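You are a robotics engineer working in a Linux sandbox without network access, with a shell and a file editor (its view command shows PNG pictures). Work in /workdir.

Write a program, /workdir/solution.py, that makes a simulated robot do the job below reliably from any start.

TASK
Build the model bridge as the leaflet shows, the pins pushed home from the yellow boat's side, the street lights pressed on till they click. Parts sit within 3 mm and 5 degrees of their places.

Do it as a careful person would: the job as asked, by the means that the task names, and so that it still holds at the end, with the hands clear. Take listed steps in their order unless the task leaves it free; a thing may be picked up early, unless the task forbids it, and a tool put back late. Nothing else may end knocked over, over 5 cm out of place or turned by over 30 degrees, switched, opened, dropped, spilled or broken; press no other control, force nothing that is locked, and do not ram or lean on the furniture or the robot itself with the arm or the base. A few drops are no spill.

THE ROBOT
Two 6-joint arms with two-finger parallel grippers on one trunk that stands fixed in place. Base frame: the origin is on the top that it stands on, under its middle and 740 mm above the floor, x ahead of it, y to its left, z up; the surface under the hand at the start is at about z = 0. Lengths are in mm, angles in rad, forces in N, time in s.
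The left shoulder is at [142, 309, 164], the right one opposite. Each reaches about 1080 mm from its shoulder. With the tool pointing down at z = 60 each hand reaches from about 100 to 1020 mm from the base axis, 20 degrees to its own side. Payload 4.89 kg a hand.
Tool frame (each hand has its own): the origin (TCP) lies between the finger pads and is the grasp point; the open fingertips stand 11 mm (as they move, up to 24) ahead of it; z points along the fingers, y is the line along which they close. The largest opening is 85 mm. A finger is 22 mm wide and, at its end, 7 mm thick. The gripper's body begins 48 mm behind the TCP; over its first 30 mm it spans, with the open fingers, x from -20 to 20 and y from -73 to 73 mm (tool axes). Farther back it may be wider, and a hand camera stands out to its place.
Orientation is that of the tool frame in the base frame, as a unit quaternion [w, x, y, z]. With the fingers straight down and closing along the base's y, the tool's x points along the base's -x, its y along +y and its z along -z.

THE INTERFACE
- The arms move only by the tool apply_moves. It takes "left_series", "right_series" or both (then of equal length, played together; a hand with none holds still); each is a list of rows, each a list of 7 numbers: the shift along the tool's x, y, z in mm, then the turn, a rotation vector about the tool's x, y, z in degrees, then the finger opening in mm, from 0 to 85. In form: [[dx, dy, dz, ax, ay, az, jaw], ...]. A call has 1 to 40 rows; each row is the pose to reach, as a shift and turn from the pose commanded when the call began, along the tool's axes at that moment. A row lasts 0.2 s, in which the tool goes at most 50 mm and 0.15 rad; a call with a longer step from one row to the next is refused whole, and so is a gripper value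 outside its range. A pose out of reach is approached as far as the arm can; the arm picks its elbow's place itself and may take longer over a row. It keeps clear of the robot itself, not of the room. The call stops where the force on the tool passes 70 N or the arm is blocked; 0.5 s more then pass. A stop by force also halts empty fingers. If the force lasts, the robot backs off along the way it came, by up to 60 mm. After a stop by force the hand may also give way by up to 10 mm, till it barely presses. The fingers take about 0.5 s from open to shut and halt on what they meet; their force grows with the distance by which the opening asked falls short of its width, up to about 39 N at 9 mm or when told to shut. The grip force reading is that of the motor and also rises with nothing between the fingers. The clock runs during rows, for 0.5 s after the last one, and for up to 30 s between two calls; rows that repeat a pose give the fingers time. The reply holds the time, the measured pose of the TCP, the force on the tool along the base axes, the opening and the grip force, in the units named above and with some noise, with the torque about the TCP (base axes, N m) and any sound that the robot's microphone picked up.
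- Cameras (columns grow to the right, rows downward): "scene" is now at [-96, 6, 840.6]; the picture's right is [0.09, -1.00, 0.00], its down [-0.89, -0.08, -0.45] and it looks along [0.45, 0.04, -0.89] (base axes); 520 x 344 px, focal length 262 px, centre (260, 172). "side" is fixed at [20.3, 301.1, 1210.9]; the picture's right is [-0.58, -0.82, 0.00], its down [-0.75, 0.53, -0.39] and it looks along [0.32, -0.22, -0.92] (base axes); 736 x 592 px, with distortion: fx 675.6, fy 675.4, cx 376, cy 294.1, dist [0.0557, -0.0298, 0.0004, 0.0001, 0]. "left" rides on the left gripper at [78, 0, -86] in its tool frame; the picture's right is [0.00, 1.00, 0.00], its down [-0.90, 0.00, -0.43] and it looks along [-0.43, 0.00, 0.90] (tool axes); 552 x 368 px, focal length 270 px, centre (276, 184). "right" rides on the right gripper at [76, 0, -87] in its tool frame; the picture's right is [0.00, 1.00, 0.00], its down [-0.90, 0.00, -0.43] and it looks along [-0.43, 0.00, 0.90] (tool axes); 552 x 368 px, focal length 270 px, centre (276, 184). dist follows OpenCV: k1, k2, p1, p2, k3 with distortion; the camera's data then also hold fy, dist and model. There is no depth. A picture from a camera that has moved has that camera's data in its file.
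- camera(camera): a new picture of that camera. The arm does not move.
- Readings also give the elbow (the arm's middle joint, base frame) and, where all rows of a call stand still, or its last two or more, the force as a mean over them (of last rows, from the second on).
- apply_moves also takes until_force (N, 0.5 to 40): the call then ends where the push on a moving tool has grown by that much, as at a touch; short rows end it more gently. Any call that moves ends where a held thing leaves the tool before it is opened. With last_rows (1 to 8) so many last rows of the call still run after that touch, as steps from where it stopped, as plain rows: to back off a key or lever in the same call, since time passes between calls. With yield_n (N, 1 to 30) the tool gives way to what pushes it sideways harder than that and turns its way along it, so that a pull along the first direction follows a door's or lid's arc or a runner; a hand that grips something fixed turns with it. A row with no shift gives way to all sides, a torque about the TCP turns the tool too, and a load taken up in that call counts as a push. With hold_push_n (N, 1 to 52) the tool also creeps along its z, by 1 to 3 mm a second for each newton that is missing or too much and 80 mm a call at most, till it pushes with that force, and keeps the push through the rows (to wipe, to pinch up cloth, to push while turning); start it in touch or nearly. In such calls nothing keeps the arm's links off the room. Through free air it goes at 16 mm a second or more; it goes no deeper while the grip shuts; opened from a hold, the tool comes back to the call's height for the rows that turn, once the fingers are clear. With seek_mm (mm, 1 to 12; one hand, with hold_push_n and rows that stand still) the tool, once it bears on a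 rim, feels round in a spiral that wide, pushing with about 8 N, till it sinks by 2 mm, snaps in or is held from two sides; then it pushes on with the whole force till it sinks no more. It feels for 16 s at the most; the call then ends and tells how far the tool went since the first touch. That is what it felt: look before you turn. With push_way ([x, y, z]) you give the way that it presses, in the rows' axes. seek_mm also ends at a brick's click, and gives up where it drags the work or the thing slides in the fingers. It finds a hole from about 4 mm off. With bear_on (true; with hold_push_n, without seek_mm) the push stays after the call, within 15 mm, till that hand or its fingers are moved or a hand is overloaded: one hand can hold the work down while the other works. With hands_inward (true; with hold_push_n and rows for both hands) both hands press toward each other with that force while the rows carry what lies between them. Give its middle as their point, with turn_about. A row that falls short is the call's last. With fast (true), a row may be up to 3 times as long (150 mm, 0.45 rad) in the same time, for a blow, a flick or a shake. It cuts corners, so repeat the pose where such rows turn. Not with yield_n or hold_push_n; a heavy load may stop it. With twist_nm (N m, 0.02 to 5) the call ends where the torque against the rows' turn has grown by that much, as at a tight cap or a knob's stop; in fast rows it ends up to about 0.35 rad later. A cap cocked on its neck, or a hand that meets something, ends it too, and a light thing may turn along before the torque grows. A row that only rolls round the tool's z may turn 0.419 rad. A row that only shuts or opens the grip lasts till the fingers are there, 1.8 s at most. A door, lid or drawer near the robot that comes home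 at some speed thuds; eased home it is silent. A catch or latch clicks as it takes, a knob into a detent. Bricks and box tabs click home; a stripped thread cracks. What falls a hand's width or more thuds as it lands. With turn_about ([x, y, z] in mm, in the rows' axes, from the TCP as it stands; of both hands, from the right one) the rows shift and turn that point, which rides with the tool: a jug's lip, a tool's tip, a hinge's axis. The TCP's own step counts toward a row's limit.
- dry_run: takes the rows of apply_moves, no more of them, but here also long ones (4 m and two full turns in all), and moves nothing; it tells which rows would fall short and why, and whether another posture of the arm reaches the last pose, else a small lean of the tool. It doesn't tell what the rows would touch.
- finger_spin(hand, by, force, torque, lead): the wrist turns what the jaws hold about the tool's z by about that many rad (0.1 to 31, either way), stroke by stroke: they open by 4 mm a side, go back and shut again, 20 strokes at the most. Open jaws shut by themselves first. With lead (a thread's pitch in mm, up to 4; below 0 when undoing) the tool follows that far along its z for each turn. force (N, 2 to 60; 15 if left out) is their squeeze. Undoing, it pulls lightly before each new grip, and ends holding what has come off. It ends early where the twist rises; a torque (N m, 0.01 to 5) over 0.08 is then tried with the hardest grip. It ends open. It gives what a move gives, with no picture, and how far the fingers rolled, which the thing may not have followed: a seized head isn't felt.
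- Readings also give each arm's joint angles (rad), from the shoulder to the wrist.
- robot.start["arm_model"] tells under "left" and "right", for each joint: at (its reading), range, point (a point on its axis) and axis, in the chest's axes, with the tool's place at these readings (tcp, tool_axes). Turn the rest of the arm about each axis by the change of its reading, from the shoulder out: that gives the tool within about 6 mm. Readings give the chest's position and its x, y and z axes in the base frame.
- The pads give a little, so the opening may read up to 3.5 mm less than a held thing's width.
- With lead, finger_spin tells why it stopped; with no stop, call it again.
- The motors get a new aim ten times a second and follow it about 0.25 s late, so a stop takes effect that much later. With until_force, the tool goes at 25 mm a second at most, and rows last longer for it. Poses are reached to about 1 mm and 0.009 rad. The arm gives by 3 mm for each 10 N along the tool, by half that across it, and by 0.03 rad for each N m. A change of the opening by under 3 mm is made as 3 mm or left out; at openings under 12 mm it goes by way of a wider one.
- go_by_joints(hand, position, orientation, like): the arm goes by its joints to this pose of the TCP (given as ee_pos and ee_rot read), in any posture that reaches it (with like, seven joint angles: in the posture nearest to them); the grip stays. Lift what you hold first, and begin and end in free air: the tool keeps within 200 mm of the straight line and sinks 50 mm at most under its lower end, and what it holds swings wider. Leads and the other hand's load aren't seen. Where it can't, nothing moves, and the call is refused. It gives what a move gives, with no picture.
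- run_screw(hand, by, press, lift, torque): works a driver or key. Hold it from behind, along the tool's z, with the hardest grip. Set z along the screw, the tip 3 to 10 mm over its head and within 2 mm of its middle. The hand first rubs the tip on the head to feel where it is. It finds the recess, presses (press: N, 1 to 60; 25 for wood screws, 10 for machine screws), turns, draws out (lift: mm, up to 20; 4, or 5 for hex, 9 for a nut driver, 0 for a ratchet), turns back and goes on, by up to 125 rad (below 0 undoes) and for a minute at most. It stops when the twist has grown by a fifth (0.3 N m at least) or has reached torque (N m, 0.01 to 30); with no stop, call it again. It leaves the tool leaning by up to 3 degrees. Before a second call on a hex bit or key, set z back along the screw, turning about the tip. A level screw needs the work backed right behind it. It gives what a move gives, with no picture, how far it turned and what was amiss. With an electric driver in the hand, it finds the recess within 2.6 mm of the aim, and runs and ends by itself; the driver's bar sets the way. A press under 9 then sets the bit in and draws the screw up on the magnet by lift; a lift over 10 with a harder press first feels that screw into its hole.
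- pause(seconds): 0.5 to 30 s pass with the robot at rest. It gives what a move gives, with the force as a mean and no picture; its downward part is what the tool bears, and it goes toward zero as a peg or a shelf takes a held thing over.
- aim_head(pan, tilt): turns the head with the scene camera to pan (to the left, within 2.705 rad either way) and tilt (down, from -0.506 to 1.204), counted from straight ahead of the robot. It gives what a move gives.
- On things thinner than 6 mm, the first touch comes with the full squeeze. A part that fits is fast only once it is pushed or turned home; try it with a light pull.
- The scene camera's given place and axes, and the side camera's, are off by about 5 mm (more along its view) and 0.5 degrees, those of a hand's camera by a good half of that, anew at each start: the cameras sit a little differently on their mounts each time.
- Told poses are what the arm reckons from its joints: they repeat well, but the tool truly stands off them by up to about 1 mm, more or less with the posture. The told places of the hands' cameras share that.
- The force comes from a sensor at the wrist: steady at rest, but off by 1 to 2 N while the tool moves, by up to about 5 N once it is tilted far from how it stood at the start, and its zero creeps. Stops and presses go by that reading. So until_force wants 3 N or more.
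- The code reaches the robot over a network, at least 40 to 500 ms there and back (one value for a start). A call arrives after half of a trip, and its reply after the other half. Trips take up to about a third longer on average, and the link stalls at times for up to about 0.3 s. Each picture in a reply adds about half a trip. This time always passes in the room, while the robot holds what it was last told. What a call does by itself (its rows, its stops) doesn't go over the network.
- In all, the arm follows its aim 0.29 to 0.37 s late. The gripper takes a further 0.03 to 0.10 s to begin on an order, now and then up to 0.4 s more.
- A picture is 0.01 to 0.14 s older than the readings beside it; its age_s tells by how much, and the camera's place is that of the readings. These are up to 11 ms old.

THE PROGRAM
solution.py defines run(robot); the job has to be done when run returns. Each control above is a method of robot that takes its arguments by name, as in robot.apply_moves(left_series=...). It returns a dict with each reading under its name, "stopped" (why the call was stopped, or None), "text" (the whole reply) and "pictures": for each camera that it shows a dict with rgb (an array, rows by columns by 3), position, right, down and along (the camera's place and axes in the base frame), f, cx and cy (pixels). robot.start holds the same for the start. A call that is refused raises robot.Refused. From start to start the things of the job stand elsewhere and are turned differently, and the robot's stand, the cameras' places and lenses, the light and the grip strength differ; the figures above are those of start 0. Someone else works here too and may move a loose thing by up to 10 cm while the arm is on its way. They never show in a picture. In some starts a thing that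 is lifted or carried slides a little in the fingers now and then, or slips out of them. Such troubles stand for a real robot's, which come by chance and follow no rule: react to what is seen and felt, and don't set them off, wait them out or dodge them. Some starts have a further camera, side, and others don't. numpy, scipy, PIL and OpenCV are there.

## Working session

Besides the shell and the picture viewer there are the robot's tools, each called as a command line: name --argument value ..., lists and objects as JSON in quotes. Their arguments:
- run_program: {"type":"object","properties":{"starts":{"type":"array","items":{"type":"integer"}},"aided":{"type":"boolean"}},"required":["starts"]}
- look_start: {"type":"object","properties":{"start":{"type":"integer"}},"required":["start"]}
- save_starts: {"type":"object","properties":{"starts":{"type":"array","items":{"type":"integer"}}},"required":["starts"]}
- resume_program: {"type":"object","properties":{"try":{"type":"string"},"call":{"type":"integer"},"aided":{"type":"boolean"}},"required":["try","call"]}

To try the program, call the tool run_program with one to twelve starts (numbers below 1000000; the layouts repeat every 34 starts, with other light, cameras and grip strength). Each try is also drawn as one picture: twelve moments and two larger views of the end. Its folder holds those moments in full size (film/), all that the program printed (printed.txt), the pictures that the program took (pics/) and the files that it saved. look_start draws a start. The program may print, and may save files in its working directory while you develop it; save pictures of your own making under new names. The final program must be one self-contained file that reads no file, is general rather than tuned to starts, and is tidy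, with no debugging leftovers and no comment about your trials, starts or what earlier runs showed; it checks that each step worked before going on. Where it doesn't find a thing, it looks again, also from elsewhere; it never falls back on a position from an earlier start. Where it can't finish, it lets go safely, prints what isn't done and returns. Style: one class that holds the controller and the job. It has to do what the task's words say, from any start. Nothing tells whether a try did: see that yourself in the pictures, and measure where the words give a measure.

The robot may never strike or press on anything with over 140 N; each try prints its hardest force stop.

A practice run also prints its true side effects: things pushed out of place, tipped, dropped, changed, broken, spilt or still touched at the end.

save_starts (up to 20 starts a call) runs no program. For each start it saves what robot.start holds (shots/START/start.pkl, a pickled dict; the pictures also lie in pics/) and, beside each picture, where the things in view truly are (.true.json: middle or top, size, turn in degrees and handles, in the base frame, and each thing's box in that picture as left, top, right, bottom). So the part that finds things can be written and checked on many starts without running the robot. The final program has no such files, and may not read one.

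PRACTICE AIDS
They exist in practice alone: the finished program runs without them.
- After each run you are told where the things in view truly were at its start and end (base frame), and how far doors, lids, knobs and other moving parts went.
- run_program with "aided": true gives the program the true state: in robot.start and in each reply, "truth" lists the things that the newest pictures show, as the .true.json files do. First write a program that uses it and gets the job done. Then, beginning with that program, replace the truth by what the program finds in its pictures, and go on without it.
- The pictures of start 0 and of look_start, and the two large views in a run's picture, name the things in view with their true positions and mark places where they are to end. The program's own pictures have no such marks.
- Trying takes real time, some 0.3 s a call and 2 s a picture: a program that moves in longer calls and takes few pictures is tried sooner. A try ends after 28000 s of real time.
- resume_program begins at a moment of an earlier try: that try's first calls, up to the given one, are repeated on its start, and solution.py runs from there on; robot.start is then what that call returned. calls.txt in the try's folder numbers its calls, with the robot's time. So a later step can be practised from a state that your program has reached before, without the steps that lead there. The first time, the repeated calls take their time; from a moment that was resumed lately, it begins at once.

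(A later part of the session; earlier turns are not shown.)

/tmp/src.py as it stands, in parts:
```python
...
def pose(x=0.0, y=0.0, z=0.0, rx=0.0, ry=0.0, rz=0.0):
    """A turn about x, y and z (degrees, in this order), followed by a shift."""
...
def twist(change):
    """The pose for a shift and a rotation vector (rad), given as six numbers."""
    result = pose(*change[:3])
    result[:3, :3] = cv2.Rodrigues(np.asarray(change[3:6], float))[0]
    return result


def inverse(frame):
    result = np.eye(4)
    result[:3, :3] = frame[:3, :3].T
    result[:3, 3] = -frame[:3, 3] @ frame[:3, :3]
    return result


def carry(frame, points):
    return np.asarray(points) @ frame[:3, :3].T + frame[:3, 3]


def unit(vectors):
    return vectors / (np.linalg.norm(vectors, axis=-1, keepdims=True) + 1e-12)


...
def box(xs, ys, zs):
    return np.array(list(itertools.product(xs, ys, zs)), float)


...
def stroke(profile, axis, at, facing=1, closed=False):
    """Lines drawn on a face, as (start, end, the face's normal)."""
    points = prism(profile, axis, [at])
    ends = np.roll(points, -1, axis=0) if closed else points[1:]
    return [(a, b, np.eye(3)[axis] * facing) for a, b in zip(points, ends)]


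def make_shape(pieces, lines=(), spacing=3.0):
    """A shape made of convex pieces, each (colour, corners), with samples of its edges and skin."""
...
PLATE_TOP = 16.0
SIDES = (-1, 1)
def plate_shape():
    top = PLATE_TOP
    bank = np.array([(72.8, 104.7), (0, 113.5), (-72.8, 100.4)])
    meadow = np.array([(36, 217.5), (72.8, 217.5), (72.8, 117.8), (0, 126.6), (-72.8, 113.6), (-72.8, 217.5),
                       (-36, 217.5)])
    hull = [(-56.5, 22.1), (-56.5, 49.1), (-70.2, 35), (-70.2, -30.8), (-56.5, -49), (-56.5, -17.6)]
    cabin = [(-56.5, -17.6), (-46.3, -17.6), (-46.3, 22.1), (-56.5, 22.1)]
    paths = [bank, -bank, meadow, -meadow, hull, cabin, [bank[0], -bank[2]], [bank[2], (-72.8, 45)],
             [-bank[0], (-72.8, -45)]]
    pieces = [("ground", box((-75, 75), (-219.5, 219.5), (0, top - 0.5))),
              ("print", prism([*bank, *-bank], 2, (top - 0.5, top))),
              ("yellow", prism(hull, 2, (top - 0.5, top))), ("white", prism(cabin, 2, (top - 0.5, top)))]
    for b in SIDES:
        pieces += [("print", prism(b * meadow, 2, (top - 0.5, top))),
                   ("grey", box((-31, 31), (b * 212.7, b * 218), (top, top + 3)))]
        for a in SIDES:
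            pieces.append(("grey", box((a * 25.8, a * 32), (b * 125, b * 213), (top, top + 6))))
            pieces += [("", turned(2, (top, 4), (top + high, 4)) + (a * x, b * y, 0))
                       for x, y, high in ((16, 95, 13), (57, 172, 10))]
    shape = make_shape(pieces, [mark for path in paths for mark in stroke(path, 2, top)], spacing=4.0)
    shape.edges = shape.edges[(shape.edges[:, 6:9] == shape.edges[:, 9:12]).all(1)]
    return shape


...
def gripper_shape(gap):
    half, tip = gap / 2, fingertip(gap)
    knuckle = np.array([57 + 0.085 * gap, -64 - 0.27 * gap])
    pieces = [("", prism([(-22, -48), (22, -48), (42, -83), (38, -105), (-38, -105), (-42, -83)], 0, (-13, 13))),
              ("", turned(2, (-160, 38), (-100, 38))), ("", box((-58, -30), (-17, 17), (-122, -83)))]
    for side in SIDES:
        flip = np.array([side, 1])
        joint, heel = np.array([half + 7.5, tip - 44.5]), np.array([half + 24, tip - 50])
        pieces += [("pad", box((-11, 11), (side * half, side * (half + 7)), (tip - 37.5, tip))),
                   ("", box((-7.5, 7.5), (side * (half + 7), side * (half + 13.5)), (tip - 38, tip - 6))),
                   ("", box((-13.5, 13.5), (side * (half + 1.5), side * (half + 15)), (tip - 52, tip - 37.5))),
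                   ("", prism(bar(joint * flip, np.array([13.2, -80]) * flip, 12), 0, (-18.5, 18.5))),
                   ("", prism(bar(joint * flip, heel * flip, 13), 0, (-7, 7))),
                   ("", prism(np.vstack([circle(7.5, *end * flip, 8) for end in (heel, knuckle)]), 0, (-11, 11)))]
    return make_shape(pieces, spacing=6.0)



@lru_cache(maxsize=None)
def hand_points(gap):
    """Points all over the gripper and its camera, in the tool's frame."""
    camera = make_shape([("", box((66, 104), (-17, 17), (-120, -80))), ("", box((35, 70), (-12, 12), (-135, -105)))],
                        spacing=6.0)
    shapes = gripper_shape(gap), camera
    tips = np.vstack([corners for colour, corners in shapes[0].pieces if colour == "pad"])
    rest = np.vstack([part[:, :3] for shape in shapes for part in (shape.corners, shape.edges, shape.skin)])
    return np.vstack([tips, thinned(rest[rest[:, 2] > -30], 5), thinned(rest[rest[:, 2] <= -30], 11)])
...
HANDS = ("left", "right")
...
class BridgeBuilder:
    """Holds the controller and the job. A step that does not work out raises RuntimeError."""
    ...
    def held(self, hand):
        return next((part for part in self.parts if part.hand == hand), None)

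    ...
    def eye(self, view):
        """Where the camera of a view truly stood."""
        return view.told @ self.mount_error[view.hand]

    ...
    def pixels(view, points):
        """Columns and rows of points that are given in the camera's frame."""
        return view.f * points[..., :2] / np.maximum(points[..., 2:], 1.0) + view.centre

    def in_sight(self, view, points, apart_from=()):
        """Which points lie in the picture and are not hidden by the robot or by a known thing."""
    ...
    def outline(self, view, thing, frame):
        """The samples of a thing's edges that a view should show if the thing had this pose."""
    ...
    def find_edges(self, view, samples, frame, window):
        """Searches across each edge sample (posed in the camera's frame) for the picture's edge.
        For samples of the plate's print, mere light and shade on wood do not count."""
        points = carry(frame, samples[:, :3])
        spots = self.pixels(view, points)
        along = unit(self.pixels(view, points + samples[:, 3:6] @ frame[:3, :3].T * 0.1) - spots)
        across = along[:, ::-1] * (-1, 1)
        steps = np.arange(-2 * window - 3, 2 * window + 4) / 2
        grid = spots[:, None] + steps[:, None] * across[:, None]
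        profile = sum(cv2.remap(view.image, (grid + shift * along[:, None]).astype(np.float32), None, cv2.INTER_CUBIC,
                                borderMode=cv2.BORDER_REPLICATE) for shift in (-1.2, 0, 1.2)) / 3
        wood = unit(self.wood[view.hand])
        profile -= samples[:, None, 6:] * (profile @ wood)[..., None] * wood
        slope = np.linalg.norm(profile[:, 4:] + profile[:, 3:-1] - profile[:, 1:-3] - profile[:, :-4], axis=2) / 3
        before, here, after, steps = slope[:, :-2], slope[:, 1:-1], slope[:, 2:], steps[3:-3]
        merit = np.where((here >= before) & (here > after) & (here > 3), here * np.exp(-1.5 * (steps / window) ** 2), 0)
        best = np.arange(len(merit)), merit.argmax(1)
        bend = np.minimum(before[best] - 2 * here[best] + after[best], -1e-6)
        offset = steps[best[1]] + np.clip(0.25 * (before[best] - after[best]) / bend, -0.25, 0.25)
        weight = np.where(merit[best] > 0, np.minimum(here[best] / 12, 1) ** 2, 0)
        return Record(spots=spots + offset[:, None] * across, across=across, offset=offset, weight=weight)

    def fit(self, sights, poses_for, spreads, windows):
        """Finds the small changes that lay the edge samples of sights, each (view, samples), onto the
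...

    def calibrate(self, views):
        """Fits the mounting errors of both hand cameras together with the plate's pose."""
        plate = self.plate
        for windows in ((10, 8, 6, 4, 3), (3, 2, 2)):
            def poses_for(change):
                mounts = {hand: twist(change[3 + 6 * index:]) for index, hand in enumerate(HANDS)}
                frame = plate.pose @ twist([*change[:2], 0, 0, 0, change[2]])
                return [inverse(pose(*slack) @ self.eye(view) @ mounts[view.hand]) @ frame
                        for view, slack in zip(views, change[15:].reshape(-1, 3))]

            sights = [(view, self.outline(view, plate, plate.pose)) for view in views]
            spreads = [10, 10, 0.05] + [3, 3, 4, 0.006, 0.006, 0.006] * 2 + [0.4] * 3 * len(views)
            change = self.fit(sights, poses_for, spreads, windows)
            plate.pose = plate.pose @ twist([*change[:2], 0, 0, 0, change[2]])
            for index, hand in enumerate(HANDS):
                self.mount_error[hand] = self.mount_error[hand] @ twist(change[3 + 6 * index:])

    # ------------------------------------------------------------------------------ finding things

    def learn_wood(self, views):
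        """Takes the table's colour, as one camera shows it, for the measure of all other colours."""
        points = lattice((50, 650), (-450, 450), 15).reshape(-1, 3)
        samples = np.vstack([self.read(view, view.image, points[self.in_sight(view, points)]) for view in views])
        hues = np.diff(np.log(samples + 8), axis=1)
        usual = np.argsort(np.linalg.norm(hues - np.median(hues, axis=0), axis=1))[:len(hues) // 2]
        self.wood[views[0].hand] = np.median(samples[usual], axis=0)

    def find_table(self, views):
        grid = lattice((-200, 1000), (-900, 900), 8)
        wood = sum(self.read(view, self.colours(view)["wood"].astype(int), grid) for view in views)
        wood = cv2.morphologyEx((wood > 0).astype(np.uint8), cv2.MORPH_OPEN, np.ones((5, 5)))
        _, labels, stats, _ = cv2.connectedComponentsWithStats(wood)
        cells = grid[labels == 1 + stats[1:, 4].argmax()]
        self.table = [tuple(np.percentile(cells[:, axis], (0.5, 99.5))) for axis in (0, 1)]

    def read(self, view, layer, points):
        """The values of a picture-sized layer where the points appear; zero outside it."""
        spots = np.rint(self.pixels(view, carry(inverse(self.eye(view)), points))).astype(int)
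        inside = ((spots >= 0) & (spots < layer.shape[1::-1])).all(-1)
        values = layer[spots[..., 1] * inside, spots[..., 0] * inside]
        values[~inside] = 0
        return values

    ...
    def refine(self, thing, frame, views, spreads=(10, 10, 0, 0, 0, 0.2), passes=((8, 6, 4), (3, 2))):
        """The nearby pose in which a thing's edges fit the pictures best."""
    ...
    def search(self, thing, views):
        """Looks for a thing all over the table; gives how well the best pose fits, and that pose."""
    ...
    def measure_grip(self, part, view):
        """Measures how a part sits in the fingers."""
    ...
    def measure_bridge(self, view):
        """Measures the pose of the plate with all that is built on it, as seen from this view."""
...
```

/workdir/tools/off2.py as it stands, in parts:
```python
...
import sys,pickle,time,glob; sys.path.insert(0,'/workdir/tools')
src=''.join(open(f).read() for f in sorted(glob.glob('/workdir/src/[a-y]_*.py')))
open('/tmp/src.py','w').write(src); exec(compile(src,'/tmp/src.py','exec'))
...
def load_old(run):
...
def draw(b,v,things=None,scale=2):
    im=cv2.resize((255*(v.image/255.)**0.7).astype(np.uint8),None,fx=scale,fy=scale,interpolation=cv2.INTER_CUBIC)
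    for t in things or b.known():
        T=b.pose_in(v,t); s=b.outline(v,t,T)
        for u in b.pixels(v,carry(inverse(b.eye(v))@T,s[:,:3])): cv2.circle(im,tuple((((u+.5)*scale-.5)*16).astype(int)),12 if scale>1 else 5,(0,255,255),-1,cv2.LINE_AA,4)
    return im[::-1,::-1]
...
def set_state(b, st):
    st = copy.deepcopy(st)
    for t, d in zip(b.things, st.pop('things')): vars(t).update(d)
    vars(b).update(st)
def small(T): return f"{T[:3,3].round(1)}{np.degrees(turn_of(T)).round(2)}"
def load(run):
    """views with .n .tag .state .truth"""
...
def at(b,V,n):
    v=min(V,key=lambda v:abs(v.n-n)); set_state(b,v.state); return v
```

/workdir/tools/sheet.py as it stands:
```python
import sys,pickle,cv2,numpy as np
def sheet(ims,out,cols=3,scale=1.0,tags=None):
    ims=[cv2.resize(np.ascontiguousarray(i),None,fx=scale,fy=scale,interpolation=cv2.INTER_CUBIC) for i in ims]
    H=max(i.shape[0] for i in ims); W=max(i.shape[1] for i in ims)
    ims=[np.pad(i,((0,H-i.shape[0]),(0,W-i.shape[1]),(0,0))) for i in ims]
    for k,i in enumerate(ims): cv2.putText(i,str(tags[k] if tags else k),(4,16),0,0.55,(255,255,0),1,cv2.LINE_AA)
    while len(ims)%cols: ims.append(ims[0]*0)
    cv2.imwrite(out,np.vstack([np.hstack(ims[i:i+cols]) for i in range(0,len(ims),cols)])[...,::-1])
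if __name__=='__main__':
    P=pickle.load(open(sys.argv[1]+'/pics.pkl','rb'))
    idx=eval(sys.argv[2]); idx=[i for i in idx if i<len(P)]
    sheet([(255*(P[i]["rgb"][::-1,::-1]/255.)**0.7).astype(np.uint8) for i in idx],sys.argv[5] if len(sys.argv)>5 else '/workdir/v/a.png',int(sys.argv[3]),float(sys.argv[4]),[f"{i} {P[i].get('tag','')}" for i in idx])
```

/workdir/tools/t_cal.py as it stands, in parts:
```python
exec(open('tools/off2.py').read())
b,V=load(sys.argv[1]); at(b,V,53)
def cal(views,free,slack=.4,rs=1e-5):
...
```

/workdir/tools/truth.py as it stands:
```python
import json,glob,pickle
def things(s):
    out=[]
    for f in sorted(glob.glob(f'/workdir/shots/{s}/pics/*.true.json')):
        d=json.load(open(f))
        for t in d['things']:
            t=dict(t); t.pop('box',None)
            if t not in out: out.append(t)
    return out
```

```bash
cd /workdir; cat > tools/t_bias.py <<'EOF'
exec(open('tools/t_cal.py').read().split('for views in')[0])
views=[v for v in V if v.n<=200]
orig=BridgeBuilder.find_edges
def mk(k):
    def fe(self,view,samples,frame,window):
        e=orig(self,view,samples,frame,window)
        g=lambda d: cv2.remap(view.image,(e.spots+d*e.across)[:,None].astype(np.float32),None,cv2.INTER_LINEAR)[:,0]+1
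        a,c=g(-2),g(2); w=(c-a)**2; con=np.sum(w*(c-a)/(c+a),1)/(w.sum(1)+1e-6)
        e.spots=e.spots+k*con[:,None]*e.across; e.offset=e.offset+k*con; LAST.append((e.offset,e.weight)); return e
    return fe
for k in (-.5,0,.5,1):
    LAST=[]; BridgeBuilder.find_edges=mk(k); at(b,V,53); print(k,end=' '); cal(views,[.01,.01,0,0,0],rs=.001)
v=at(b,V,53); im=[cv2.resize(x.image[190:330,120:430].astype(np.uint8),None,fx=3,fy=3,interpolation=cv2.INTER_NEAREST)[::-1,::-1] for x in (V[1],V[9])]
sheet([(255*(i/255.)**.7).astype(np.uint8) for i in im],'v/a.png',1,1)
EOF
python tools/t_bias.py runs/011_start0
```

```text
-0.5 ['[ 2.2  4.6 -5.7][ 0.48  0.17 -0.04]', '[-1.5  1.   2.3][-0.2   0.03  0.27]'] [0.74 0.36 0.   0.   0.  ] [315.94  14.81] slack [0.14 0.17 0.12 0.02 0.01 0.01]
0 ['[ 2.2  4.5 -5.7][ 0.47  0.16 -0.02]', '[-1.6  0.9  2.5][-0.22  0.06  0.27]'] [0.66 0.34 0.   0.   0.  ] [315.78  14.87] slack [0.14 0.16 0.12 0.02 0.02 0.01]
0.5 ['[ 2.3  4.6 -5.8][ 0.48  0.14 -0.02]', '[-1.9  0.6  2.7][-0.27  0.11  0.27]'] [0.69 0.35 0.   0.   0.  ] [315.62  14.91] slack [0.14 0.16 0.12 0.02 0.02 0.01]
1 ['[ 2.3  4.9 -5.7][ 0.55  0.13 -0.04]', '[-2.   0.6  2.9][-0.27  0.13  0.29]'] [0.7  0.41 0.   0.   0.  ] [315.39  14.9 ] slack [0.14 0.18 0.12 0.02 0.02 0.02]
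```

View /workdir/v/a.png

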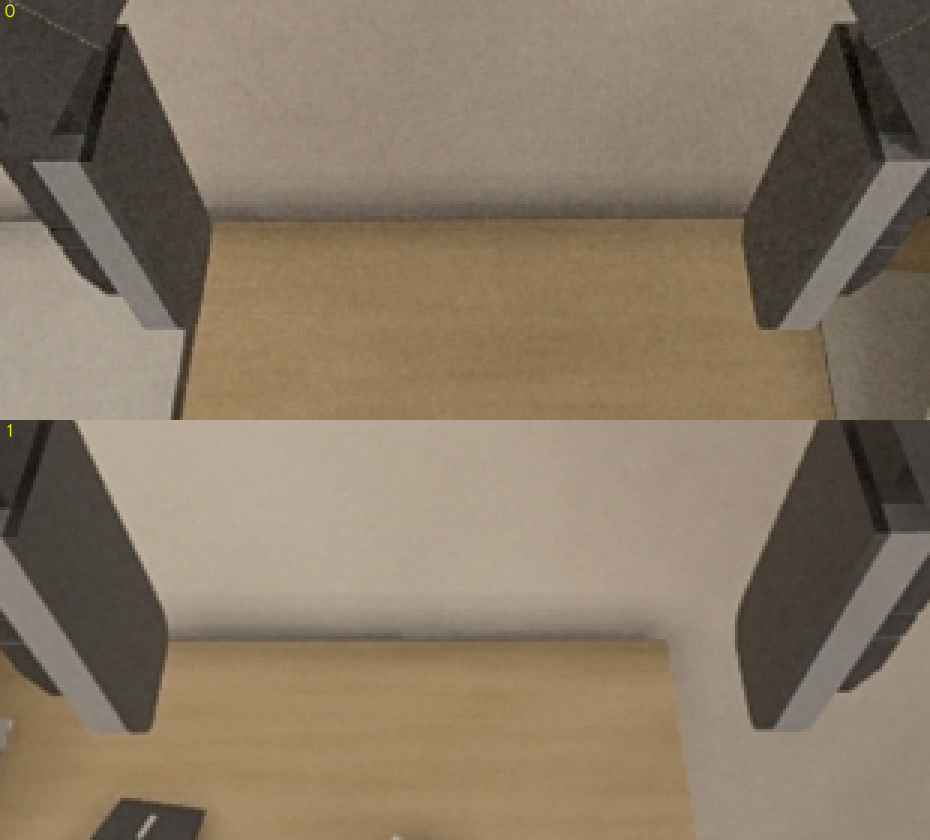

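```bash
cd /workdir; cat > tools/fitmodel.py <<'EOF'
# joint fit of print vertices + pad edges over several runs
exec(open('tools/off2.py').read())
from scipy.optimize import least_squares
import scipy.sparse as sp
NAMES='W L b1 b2 b3 m1 m2 m3 hx0 hx1 hy0 hy1 hy2 hy3 cx cy0 cy1 h t s w px top'.split()
P0=np.array([73.3,218.3,105.1,113.9,100.8,118.2,127,114,-56.9,-70.6,49.2,35.1,-30.9,-49.1,-46.6,22.1,-17.6,42.6,11,1.3,7.3,11,37.5])
def paths(P):
    W,L,b1,b2,b3,m1,m2,m3,hx0,hx1,hy0,hy1,hy2,hy3,cx,cy0,cy1,h,t,s,w,px,top=P
    bank=np.array([(W,b1),(0,b2),(-W,b3)]); me=np.array([(36,L),(W,L),(W,m1),(0,m2),(-W,m3),(-W,L),(-36,L)])
    hull=[(hx0,cy0),(hx0,hy0),(hx1,hy1),(hx1,hy2),(hx0,hy3),(hx0,cy1)]; cab=[(hx0,cy1),(cx,cy1),(cx,cy0),(hx0,cy0)]
    A=[m[:2] for p in [bank,-bank,me,-me,hull,cab,[bank[0],-bank[2]],[bank[2],(-W,45)],[-bank[0],(-W,-45)]] for m in stroke(p,2,16)]
    B=[]
    for k in (-1,1): B+=[((-px,k*h,t-top),(-px,k*h,t-2)),((-px+2,k*h,t),(px-2,k*h,t)),((px,k*(h+s),t-top+1),(px,k*(h+s),t-2)),((px,k*(h+w),t-top+1),(px,k*(h+w),t-13)),((px,k*(h+2),t-top),(px,k*(h+6.5),t-top))]
    return np.array(A),np.array(B)
def sample(S,n): 
    i=np.repeat(np.arange(len(S)),n); u=np.concatenate([(np.arange(k)+.5)/k for k in n]); return S[i,0]+u[:,None]*(S[i,1]-S[i,0]),unit(S[i,1]-S[i,0])
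A0,B0=paths(P0); NA=np.maximum(1,np.linalg.norm(A0[:,1]-A0[:,0],axis=1)//5).astype(int); NB=np.maximum(1,np.linalg.norm(B0[:,1]-B0[:,0],axis=1)//2).astype(int)
def pts(P):
    A,B=paths(P); return sample(A,NA),sample(B,NB)
RUNS=[]
for r in sys.argv[1:]:
    if '009' in r:
        b,V=load_old(r)
        for h in HANDS: b.learn_wood([v for v in V if v.hand==h])
        b.find_table(V); b.plate.pose=b.search(b.plate,V)[1]; b.calibrate(V)
    else:
        b,V=load(r); first=min([v.n for v in V if any(t['hand'] for t in v.state['things'][9:12])]+[9999]); V=[v for v in V if v.n<=first]; set_state(b,[v for v in V if v.tag!='survey'][0].state)
    R=Record(b=b,V=V,plate=b.plate.pose.copy(),me=dict(b.mount_error)); RUNS.append(R)
    for v in V:
        if getattr(v,'tag','survey')!='survey': set_state(b,v.state)
        v.vis=b.in_sight(v,carry(R.plate,pts(P0)[0][0]),[b.plate])
nP=len(P0); off=nP
for R in RUNS:
    R.o=off; off+=15
    for v in R.V: v.o=off; off+=6
sig=np.r_[[1.]*17,[.3,.3,1,1,.3,1],np.concatenate([np.r_[[10,10,.05]+[3,3,4,.006,.006,.006]*2,([.3]*3+[.0007]*3)*len(R.V)] for R in RUNS])]
x=np.zeros(off)
def frames(x,R,v):
    c=x[R.o:R.o+15]; eye=v.told@R.me[v.hand]@twist(c[3+6*HANDS.index(v.hand):])
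    return inverse(eye@twist(x[v.o:v.o+6]))@R.plate@twist([*c[:2],0,0,0,c[2]]), inverse(eye)@v.told@inverse(np.mean(R.b.mounts[v.hand],0))
for window in (5,3,2,2):
    (pa,da),(pb,db)=pts(P0+x[:nP]); N=np.diag(1/sig**2); g=x/sig**2; res=[[],[]]
    dP=[pts(P0+x[:nP]+1e-3*e) for e in np.eye(nP)]
    for R in RUNS:
        for v in R.V:
            for k,(p,d,m) in enumerate(((pa,da,v.vis),(pb,db,np.full(len(pb),v.gap>84.5)))):
                if m.sum()<4: continue
                F=frames(x,R,v)[k]; e=R.b.find_edges(v,np.c_[p,d,np.full(len(p),1-k)][m],F,window)
                f=lambda F,p:np.sum((R.b.pixels(v,carry(F,p[m]))-e.spots)*e.across,1); r=f(F,p)
                idx=np.r_[R.o:R.o+15,v.o:v.o+6]; J=[(f(F,q[k][0])-r)/1e-3 for q in dP]
                for i in idx: y=x.copy(); y[i]+=1e-3*sig[i]; J.append((f(frames(y,R,v)[k],p)-r)/(1e-3*sig[i]))
                J=np.array(J).T; idx=np.r_[0:nP,idx]; w=e.weight/(1+(r/(window/3))**2)**2
                N[np.ix_(idx,idx)]+=J.T@(J*w[:,None]); g[idx]+=J.T@(w*r); res[k]+=list(abs(r[e.weight>.5]))
    x-=np.linalg.solve(N,g); print(window,[np.median(r).round(2) for r in res])
print(dict(zip(NAMES,(P0+x[:nP]).round(2).tolist())))
for R in RUNS: print([small(R.me[h]@twist(x[R.o+3+6*i:])) for i,h in enumerate(HANDS)], np.array([x[v.o:v.o+6] for v in R.V]).std(0)*[1,1,1,57,57,57])
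EOF
python tools/fitmodel.py runs/011_start0 runs/009_start{14,25,31}; python tools/fitmodel.py runs/011_start0
```

```text
5 [np.float64(0.48), np.float64(0.83)]
3 [np.float64(0.29), np.float64(0.12)]
2 [np.float64(0.26), np.float64(0.08)]
2 [np.float64(0.25), np.float64(0.07)]
{'W': 73.32, 'L': 218.08, 'b1': 105.36, 'b2': 114.11, 'b3': 100.98, 'm1': 117.99, 'm2': 126.69, 'm3': 113.64, 'hx0': -57.71, 'hx1': -70.06, 'hy0': 49.29, 'hy1': 34.53, 'hy2': -30.21, 'hy3': -48.8, 'cx': -45.37, 'cy0': 23.45, 'cy1': -18.71, 'h': 42.7, 't': 11.02, 's': 1.59, 'w': 6.8, 'px': 10.85, 'top': 37.18}
['[ 1.8  4.4 -5.5][ 0.5   0.23 -0.03]', '[-1.3  0.8  2.4][-0.2   0.01  0.3 ]'] [0.1  0.11 0.09 0.01 0.01 0.01]
['[-0.6 -0.9 -2.7][0.16 0.47 0.01]', '[-3.3 -1.1  0.8][-0.27  0.03 -0.22]'] [0.11 0.08 0.12 0.01 0.01 0.  ]
['[-0.4 -1.2  8.5][-0.12 -0.26 -0.01]', '[-0.1 -0.2 -0.6][-0.02 -0.14  0.31]'] [0.06 0.07 0.09 0.01 0.01 0.01]
['[-0.6  3.7 -4. ][ 0.09  0.14 -0.02]', '[0.2 0.3 3.8][ 0.06  0.07 -0.12]'] [0.08 0.12 0.15 0.02 0.01 0.01]
5 [np.float64(0.54), np.float64(1.33)]
3 [np.float64(0.3), np.float64(0.1)]
2 [np.float64(0.25), np.float64(0.06)]
2 [np.float64(0.23), np.float64(0.05)]
{'W': 73.32, 'L': 218.15, 'b1': 105.44, 'b2': 114.52, 'b3': 101.21, 'm1': 118.05, 'm2': 126.73, 'm3': 113.75, 'hx0': -57.75, 'hx1': -70.45, 'hy0': 48.81, 'hy1': 34.68, 'hy2': -30.29, 'hy3': -48.21, 'cx': -45.87, 'cy0': 23.21, 'cy1': -17.91, 'h': 42.71, 't': 11.01, 's': 1.49, 'w': 6.69, 'px': 10.93, 'top': 37.36}
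['[ 1.9  4.5 -5.5][ 0.5   0.21 -0.03]', '[-1.3  0.9  2.4][-0.19  0.01  0.29]'] [0.11 0.12 0.09 0.01 0.01 0.01]
```

```bash
cd /workdir; sed -i 's/np.full(len(p),1-k)/np.full(len(p),(1-k)*(window>3))/' tools/fitmodel.py; python tools/fitmodel.py runs/011_start0 runs/009_start{14,25,31} | tail -6; python tools/fitmodel.py runs/011_start0 | tail -3; python - <<'EOF'
exec(open('tools/off2.py').read())
b,V=load('runs/011_start0'); v=at(b,V,200); w=at(b,V,63)
sheet([(255*(cv2.resize(x,None,fx=5,fy=5,interpolation=cv2.INTER_NEAREST)[::-1,::-1]/255)**.7).astype(np.uint8) for x in (v.image[45:115,50:250],w.image[55:125,20:220],w.image[55:125,260:460])],'v/a.png',1,1)
EOF
```

```text
2 [np.float64(0.12), np.float64(0.07)]
{'W': 73.66, 'L': 217.85, 'b1': 104.65, 'b2': 113.43, 'b3': 100.36, 'm1': 117.86, 'm2': 126.68, 'm3': 113.56, 'hx0': -57.45, 'hx1': -71.1, 'hy0': 48.8, 'hy1': 34.91, 'hy2': -30.6, 'hy3': -49.1, 'cx': -47.24, 'cy0': 22.16, 'cy1': -17.53, 'h': 42.71, 't': 11.15, 's': 1.66, 'w': 6.88, 'px': 10.8, 'top': 37.09}
['[ 1.8  4.3 -5.4][ 0.47  0.23 -0.04]', '[-1.4  0.6  2.5][-0.23  0.05  0.28]'] [0.13 0.12 0.11 0.01 0.01 0.01]
['[-0.6 -1.  -2.6][0.17 0.47 0.  ]', '[-3.3 -1.3  0.9][-0.28  0.03 -0.22]'] [0.13 0.12 0.17 0.02 0.02 0.01]
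['[-0.4 -1.3  8.5][-0.13 -0.25 -0.02]', '[-0.2 -0.4 -0.5][-0.03 -0.12  0.3 ]'] [0.05 0.12 0.1  0.02 0.01 0.01]
['[-0.7  3.5 -4. ][ 0.02  0.14 -0.05]', '[0.2 0.2 3.9][ 0.03  0.1  -0.14]'] [0.1  0.13 0.13 0.02 0.02 0.01]
2 [np.float64(0.1), np.float64(0.05)]
{'W': 73.76, 'L': 218.0, 'b1': 104.72, 'b2': 113.48, 'b3': 100.52, 'm1': 117.88, 'm2': 126.69, 'm3': 113.63, 'hx0': -57.5, 'hx1': -71.15, 'hy0': 48.69, 'hy1': 34.93, 'hy2': -30.6, 'hy3': -48.83, 'cx': -47.26, 'cy0': 22.16, 'cy1': -17.51, 'h': 42.72, 't': 11.15, 's': 1.61, 'w': 6.83, 'px': 10.84, 'top': 37.19}
['[ 1.8  4.3 -5.4][ 0.47  0.23 -0.05]', '[-1.4  0.7  2.5][-0.23  0.05  0.28]'] [0.11 0.11 0.09 0.01 0.01 0.01]
```

View /workdir/v/a.png

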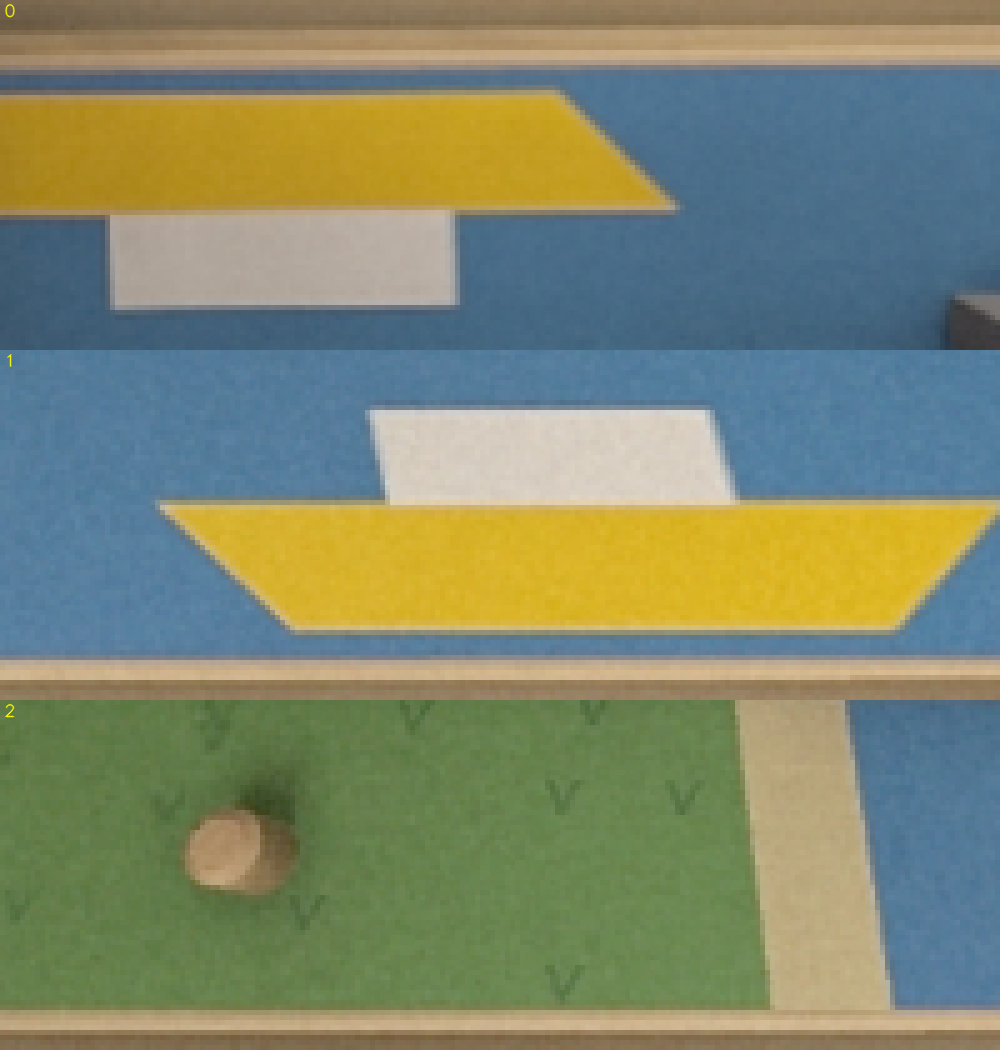

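```bash
cd /workdir; cat > tools/ed.py <<'EOF'
import glob
def ed(old,new):
    F=[f for f in sorted(glob.glob('/workdir/src/*.py')) if old in open(f).read()]
    assert len(F)==1 and open(F[0]).read().count(old)==1,(F,old)
    s=open(F[0]).read(); open(F[0],'w').write(s.replace(old,new))
def put(new,name=None):
    """replace a whole def (method or function) by name"""
    import re
    new=new.strip('\n')+'\n' if new else ''; name=name or re.search(r'def (\w+)',new).group(1); n=0
    for f in sorted(glob.glob('/workdir/src/[a-y]_*.py')):
        s=open(f).read(); m=re.search(r'^(?: *@.*\n)?( *)def '+name+r'\(.*\n(?:(?:\n*\1 .*\n))*',s,re.M)
        if m: open(f,'w').write(s[:m.start()]+new+s[m.end()+(not new):]); n+=1
    assert n==1,(name,n)
EOF
python - <<'EOF'
import sys; sys.path.insert(0,'tools'); from ed import *
ed('''    top = PLATE_TOP
    bank = np.array([(72.8, 104.7), (0, 113.5), (-72.8, 100.4)])
    meadow = np.array([(36, 217.5), (72.8, 217.5), (72.8, 117.8), (0, 126.6), (-72.8, 113.6), (-72.8, 217.5),
                       (-36, 217.5)])
    hull = [(-56.5, 22.1), (-56.5, 49.1), (-70.2, 35), (-70.2, -30.8), (-56.5, -49), (-56.5, -17.6)]
    cabin = [(-56.5, -17.6), (-46.3, -17.6), (-46.3, 22.1), (-56.5, 22.1)]
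    paths = [bank, -bank, meadow, -meadow, hull, cabin, [bank[0], -bank[2]], [bank[2], (-72.8, 45)],
             [-bank[0], (-72.8, -45)]]
    pieces = [("ground", box((-75, 75), (-219.5, 219.5), (0, top - 0.5))),''','''    top, rim, end = PLATE_TOP, 73.75, 218.0
    bank = np.array([(rim, 104.7), (0, 113.5), (-rim, 100.5)])
    meadow = np.array([(36, end), (rim, end), (rim, 117.9), (0, 126.7), (-rim, 113.6), (-rim, end), (-36, end)])
    hull = [(-57.5, 22.2), (-57.5, 48.8), (-71.1, 34.9), (-71.1, -30.6), (-57.5, -48.9), (-57.5, -17.5)]
    cabin = [(-57.5, -17.5), (-47.3, -17.5), (-47.3, 22.2), (-57.5, 22.2)]
    paths = [bank, -bank, meadow, -meadow, hull, cabin, [bank[0], -bank[2]], [bank[2], (-rim, 45)],
             [-bank[0], (-rim, -45)]]
    pieces = [("ground", box((-75, 75), (-220, 220), (0, top - 0.5))),''')
ed('''    return make_shape(pieces, spacing=6.0)



''','''    return make_shape(pieces, spacing=6.0)


def pad_edges():
    """Samples of the edges of the wide open finger pads, in the tool's frame."""
    lines = np.array([((-10.8, 42.7, -26), (-10.8, 42.7, 9)), ((-9, 42.7, 11.15), (9, 42.7, 11.15)),
                      ((10.8, 44.3, -25), (10.8, 44.3, 9)), ((10.8, 49.55, -25), (10.8, 49.55, -2))])
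    return np.array([[*point, *unit(b - a), 0] for side in SIDES for a, b in lines * (1, side, 1)
                     for point in np.linspace(a, b, 10)])


''')
ed('''        wood = unit(self.wood[view.hand])
        profile -= samples[:, None, 6:] * (profile @ wood)[..., None] * wood
''','''        if window > 3:
            wood = unit(self.wood[view.hand])
            profile -= samples[:, None, 6:] * (profile @ wood)[..., None] * wood
''')
ed("For samples of the plate's print, mere light and shade on wood do not count.","In a wide search for the plate's print, mere light and shade on wood do not count.")
put('''
    def calibrate(self, views):
        """Fits the mounting errors of both hand cameras to the plate's print and to the open fingers."""
        plate = self.plate

        def moved(change):
            mounts = {hand: self.mount_error[hand] @ twist(change[3 + 6 * side:]) for side, hand in enumerate(HANDS)}
            return plate.pose @ twist([*change[:2], 0, 0, 0, change[2]]), mounts

        def poses_for(change):
            frame, mounts = moved(change)
            backs = [inverse(view.told @ mounts[view.hand]) for view in views]
            return ([back @ pose(*slack) @ frame for back, slack in zip(backs, change[15:].reshape(-1, 3))]
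                    + [back @ view.tool for back, view in zip(backs, views)])

        for pads, windows in (([], (10, 8, 6, 4, 3, 2)), (pad_edges(), (4, 3, 2, 2))):
            sights = [(view, self.outline(view, plate, plate.pose)) for view in views] + [(view, pads) for view in views]
            spreads = [10, 10, 0.05] + [3, 3, 4, 0.006, 0.006, 0.006] * 2 + [0.3] * 3 * len(views)
            plate.pose, self.mount_error = moved(self.fit(sights, poses_for, spreads, windows))
''')
EOF
cat > tools/t_fit.py <<'EOF'
exec(open('tools/off2.py').read())
b,V=load(sys.argv[1]); S=[v for v in V if v.tag=='survey'][:16]; at(b,V,V[16].n); b.mount_error={h:np.eye(4) for h in HANDS}; t0=time.time(); b.calibrate(S); ME=b.mount_error; P=b.plate.pose
print([small(ME[h]) for h in HANDS],time.time()-t0)
for v in V[16:]:
    if v.n>int(sys.argv[2]): break
    at(b,V,v.n); b.mount_error=ME; p=b.held(v.hand); out=''
    if v.tag=='pick': continue
    if p: g=p.grasp; b.measure_grip(p,v); out=p.kind.name+' grip '+small(g@inverse(p.grasp))
    F=b.measure_bridge(v); F0=b.refine(b.plate,P,[v],(3,3,3,.01,.01,.02))
    print(v.n,v.hand[0],'bridge',small(inverse(P)@F),'plate',small(inverse(P)@F0),out)
    for q in b.parts:
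        if q.place is not None: print('      ',q.kind.name,q.place[:3,3],(inverse(F0)@b.refine(q,F0@q.place,[v],(3,3,3,1e-4,1e-4,1e-4))-q.place)[:3,3].round(1),len(b.outline(v,q,q.pose)),end='')
    print()
EOF
python tools/t_fit.py runs/011_start0 228
```

```text
['[ 1.9  4.2 -5.5][ 0.47  0.22 -0.06]', '[-1.3  0.9  2.5][-0.2   0.03  0.3 ]'] 0.7661969661712646
63 l bridge [-0.4  0.3 -0.1][0.04 0.02 0.02] plate [-0.5  0.3 -0.7][0.18 0.55 0.02] pier grip [-0.1 -0.1 -0.7][ 0.03 -0.43 -0.12]

72 l bridge [-0.3  0.2  0.3][0.   0.02 0.02] plate [-0.4  0.2  0.4][-0.02  0.08  0.01] 

90 r bridge [-0.4 -0.4  0. ][-0.04  0.02 -0.03] plate [-0.5 -0.4 -0.4][-0.18  0.32 -0.04] pier grip [-1.6  0.1 -1.8][-0.14  0.72 -0.01]
       pier [ 0. 95. 16.] [-0.7  0.8  0.4] 18
97 r bridge [-0.3 -0.2  0.1][-0.04  0.02 -0.  ] plate [-0.3 -0.2 -0.2][-0.16  0.21 -0.02] 
       pier [ 0. 95. 16.] [-0.1  1.5 -1.2] 63
116 l bridge [-1.  0. -1.][-0.02 -0.    0.27] plate [-1.1 -0.4 -1.7][0.02 0.23 0.02] deck grip [ 0.1 -1.3  0.6][-0.71 -0.    0.22]
       pier [  0. -95.  16.] [-0.9 -0.2  1.2] 8       pier [ 0. 95. 16.] [-0.3  0.4  1.5] 63
123 l bridge [-0.9 -0.1 -1.1][-0.02  0.    0.22] plate [-1.  -0.3 -1.6][0.03 0.41 0.03] deck grip [-0.7  0.3  0.4][ 0.35 -0.   -0.07]
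       pier [  0. -95.  16.] [-1.3 -0.6 -0. ] 9       pier [ 0. 95. 16.] [-0.5  0.4  1.3] 65
128 l bridge [-0.6 -0.2 -0. ][-0.03 -0.09  0.09] plate [-0.4  0.   0.1][0.02 0.11 0.03] 
       pier [  0. -95.  16.] [-1.4 -1.1 -0.9] 115       pier [ 0. 95. 16.] [-1.   0.7 -0.5] 83
144 l bridge [-0.7  0.4  0.4][ 0.   -0.07  0.14] plate [-0.3  0.4  0.5][-0.06 -0.14  0.03] truss grip [ 0.1  1.7 -1.4][ 1.72 -0.07 -0.2 ]
       pier [  0. -95.  16.] [-0.9 -0.7 -0.3] 36       pier [ 0. 95. 16.] [-0.8 -0.1 -0.6] 73       deck [ 0.  0. 42.] [-1.9 -0.5 -3.8] 79
151 l bridge [-0.6  0.1 -0.1][ 0.05 -0.06  0.09] plate [-0.2  0.3  0.1][ 0.14  0.18 -0.01] 
       pier [  0. -95.  16.] [-1.2 -1.5 -1.8] 71       pier [ 0. 95. 16.] [-1.2 -0.3 -1. ] 64       deck [ 0.  0. 42.] [-0.4  1.6  2.2] 78
166 l bridge [-0.7 -0.1 -1. ][ 0.02 -0.12  0.12] plate [-0.2  0.1  0. ][-0.    0.14  0.03] truss grip [ 0.   1.9 -1.5][ 2.08 -0.    0.33]
       pier [  0. -95.  16.] [0. 0. 0.] 0       pier [ 0. 95. 16.] [-1.1 -0.  -0.8] 35       deck [ 0.  0. 42.] [-0.5 -1.4  1.5] 84       truss [29.6  0.  37. ] [-0.4 -1.2 -3.3] 256
173 l bridge [-0.6 -0.5 -1.3][ 0.   -0.14  0.18] plate [-0.3  0.3 -0. ][-0.    0.2   0.03] truss grip [-0.4  2.5  1.1][ 1.4  -0.02  0.08]
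       pier [  0. -95.  16.] [-0.  0.  0.] 0       pier [ 0. 95. 16.] [-1.2 -0.4 -0.7] 21       deck [ 0.  0. 42.] [-0.1  0.8  0.4] 83       truss [29.6  0.  37. ] [ 0.2 -1.3 -4.5] 270
182 l bridge [-1.1 -0.1 -0.5][ 0.01 -0.1   0.15] plate [-0.3  0.2  0.1][0.12 0.14 0.  ] 
       pier [  0. -95.  16.] [-1.  -1.4 -1.3] 38       pier [ 0. 95. 16.] [-1.5 -0.2 -0.5] 17       deck [ 0.  0. 42.] [-0.4  0.   0. ] 80       truss [29.6  0.  37. ] [-1.1 -0.3 -1.8] 249
200 r bridge [-1.4 -1.2 -0.1][ 0.04 -0.03  0.22] plate [-0.6 -0.6  0.1][ 0.1  -0.09  0.01] pin grip [ 0.3  0.2 -0.6][0.   0.05 0.12]
       pier [  0. -95.  16.] [-0.3 -0.8 -1.4] 56       pier [ 0. 95. 16.] [-0.8 -0.2 -0.6] 32       deck [ 0.  0. 42.] [ 0.  0. -0.] 0       truss [-29.6   0.   37. ] [-1.7 -0.8 -0.3] 42       truss [29.6  0.  37. ] [-0.  0. -0.] 0
213 r bridge [-0.5 -1.2 -0.4][0.01 0.08 0.03] plate [-0.5 -0.6  0.2][ 0.01 -0.02 -0.01] 
       pier [  0. -95.  16.] [ 0.  -0.9 -1.5] 69       pier [ 0. 95. 16.] [-0.1  0.3 -1.3] 53       deck [ 0.  0. 42.] [ 1.5 -0.8 -0.7] 134       truss [-29.6   0.   37. ] [ 0.2 -0.2  3.2] 220       truss [29.6  0.  37. ] [ 0.1 -0.6 -0.7] 297
227 r bridge [-0.9 -1.3  0.8][ 0.06 -0.    0.05] plate [-0.7 -0.7  0.1][ 0.06 -0.04  0.04] pin grip [-0.8 -0.1 -0.9][-0.    1.04 -0.08]
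       pier [  0. -95.  16.] [ 0.7 -1.8 -2.5] 58       pier [ 0. 95. 16.] [-0.1 -0.5  0.2] 62       deck [ 0.  0. 42.] [ 0. -0.  0.] 0       truss [-29.6   0.   37. ] [ 0.4 -0.9 -0.1] 36       truss [29.6  0.  37. ] [ 0. -0. -0.] 0       pin [-33.6 -46.   51. ] [-0.9 -0.4  2. ] 46
```

```bash
cd /workdir; cat > tools/t_show.py <<'EOF'
exec(open('tools/t_fit.py').read().split('for v in V[16:]')[0])
ims=[]
for n,x,y in eval(sys.argv[2]):
    v=at(b,V,n); b.mount_error=ME; p=b.held(v.hand)
    if p: b.measure_grip(p,v)
    F=b.refine(b.plate,P,[v],(3,3,.1,.0001,.0001,.02))
    for q in b.parts:
        if q.hand is None and np.linalg.norm((q.pose-P)[:2,3])<110: q.pose=F@inverse(b.plate.pose)@q.pose
    b.plate.pose=F; im=draw(b,v,scale=4); ims.append(im[4*y:4*y+480,4*x:4*x+680])
sheet(ims,'v/a.png',2,1)
EOF
python tools/t_show.py runs/011_start0 "[(72,190,150),(166,130,240),(182,160,190),(213,130,240),(213,330,240),(128,190,200)]"
```

```text
['[ 1.9  4.2 -5.5][ 0.47  0.22 -0.06]', '[-1.3  0.9  2.5][-0.2   0.03  0.3 ]'] 0.8461489677429199
```

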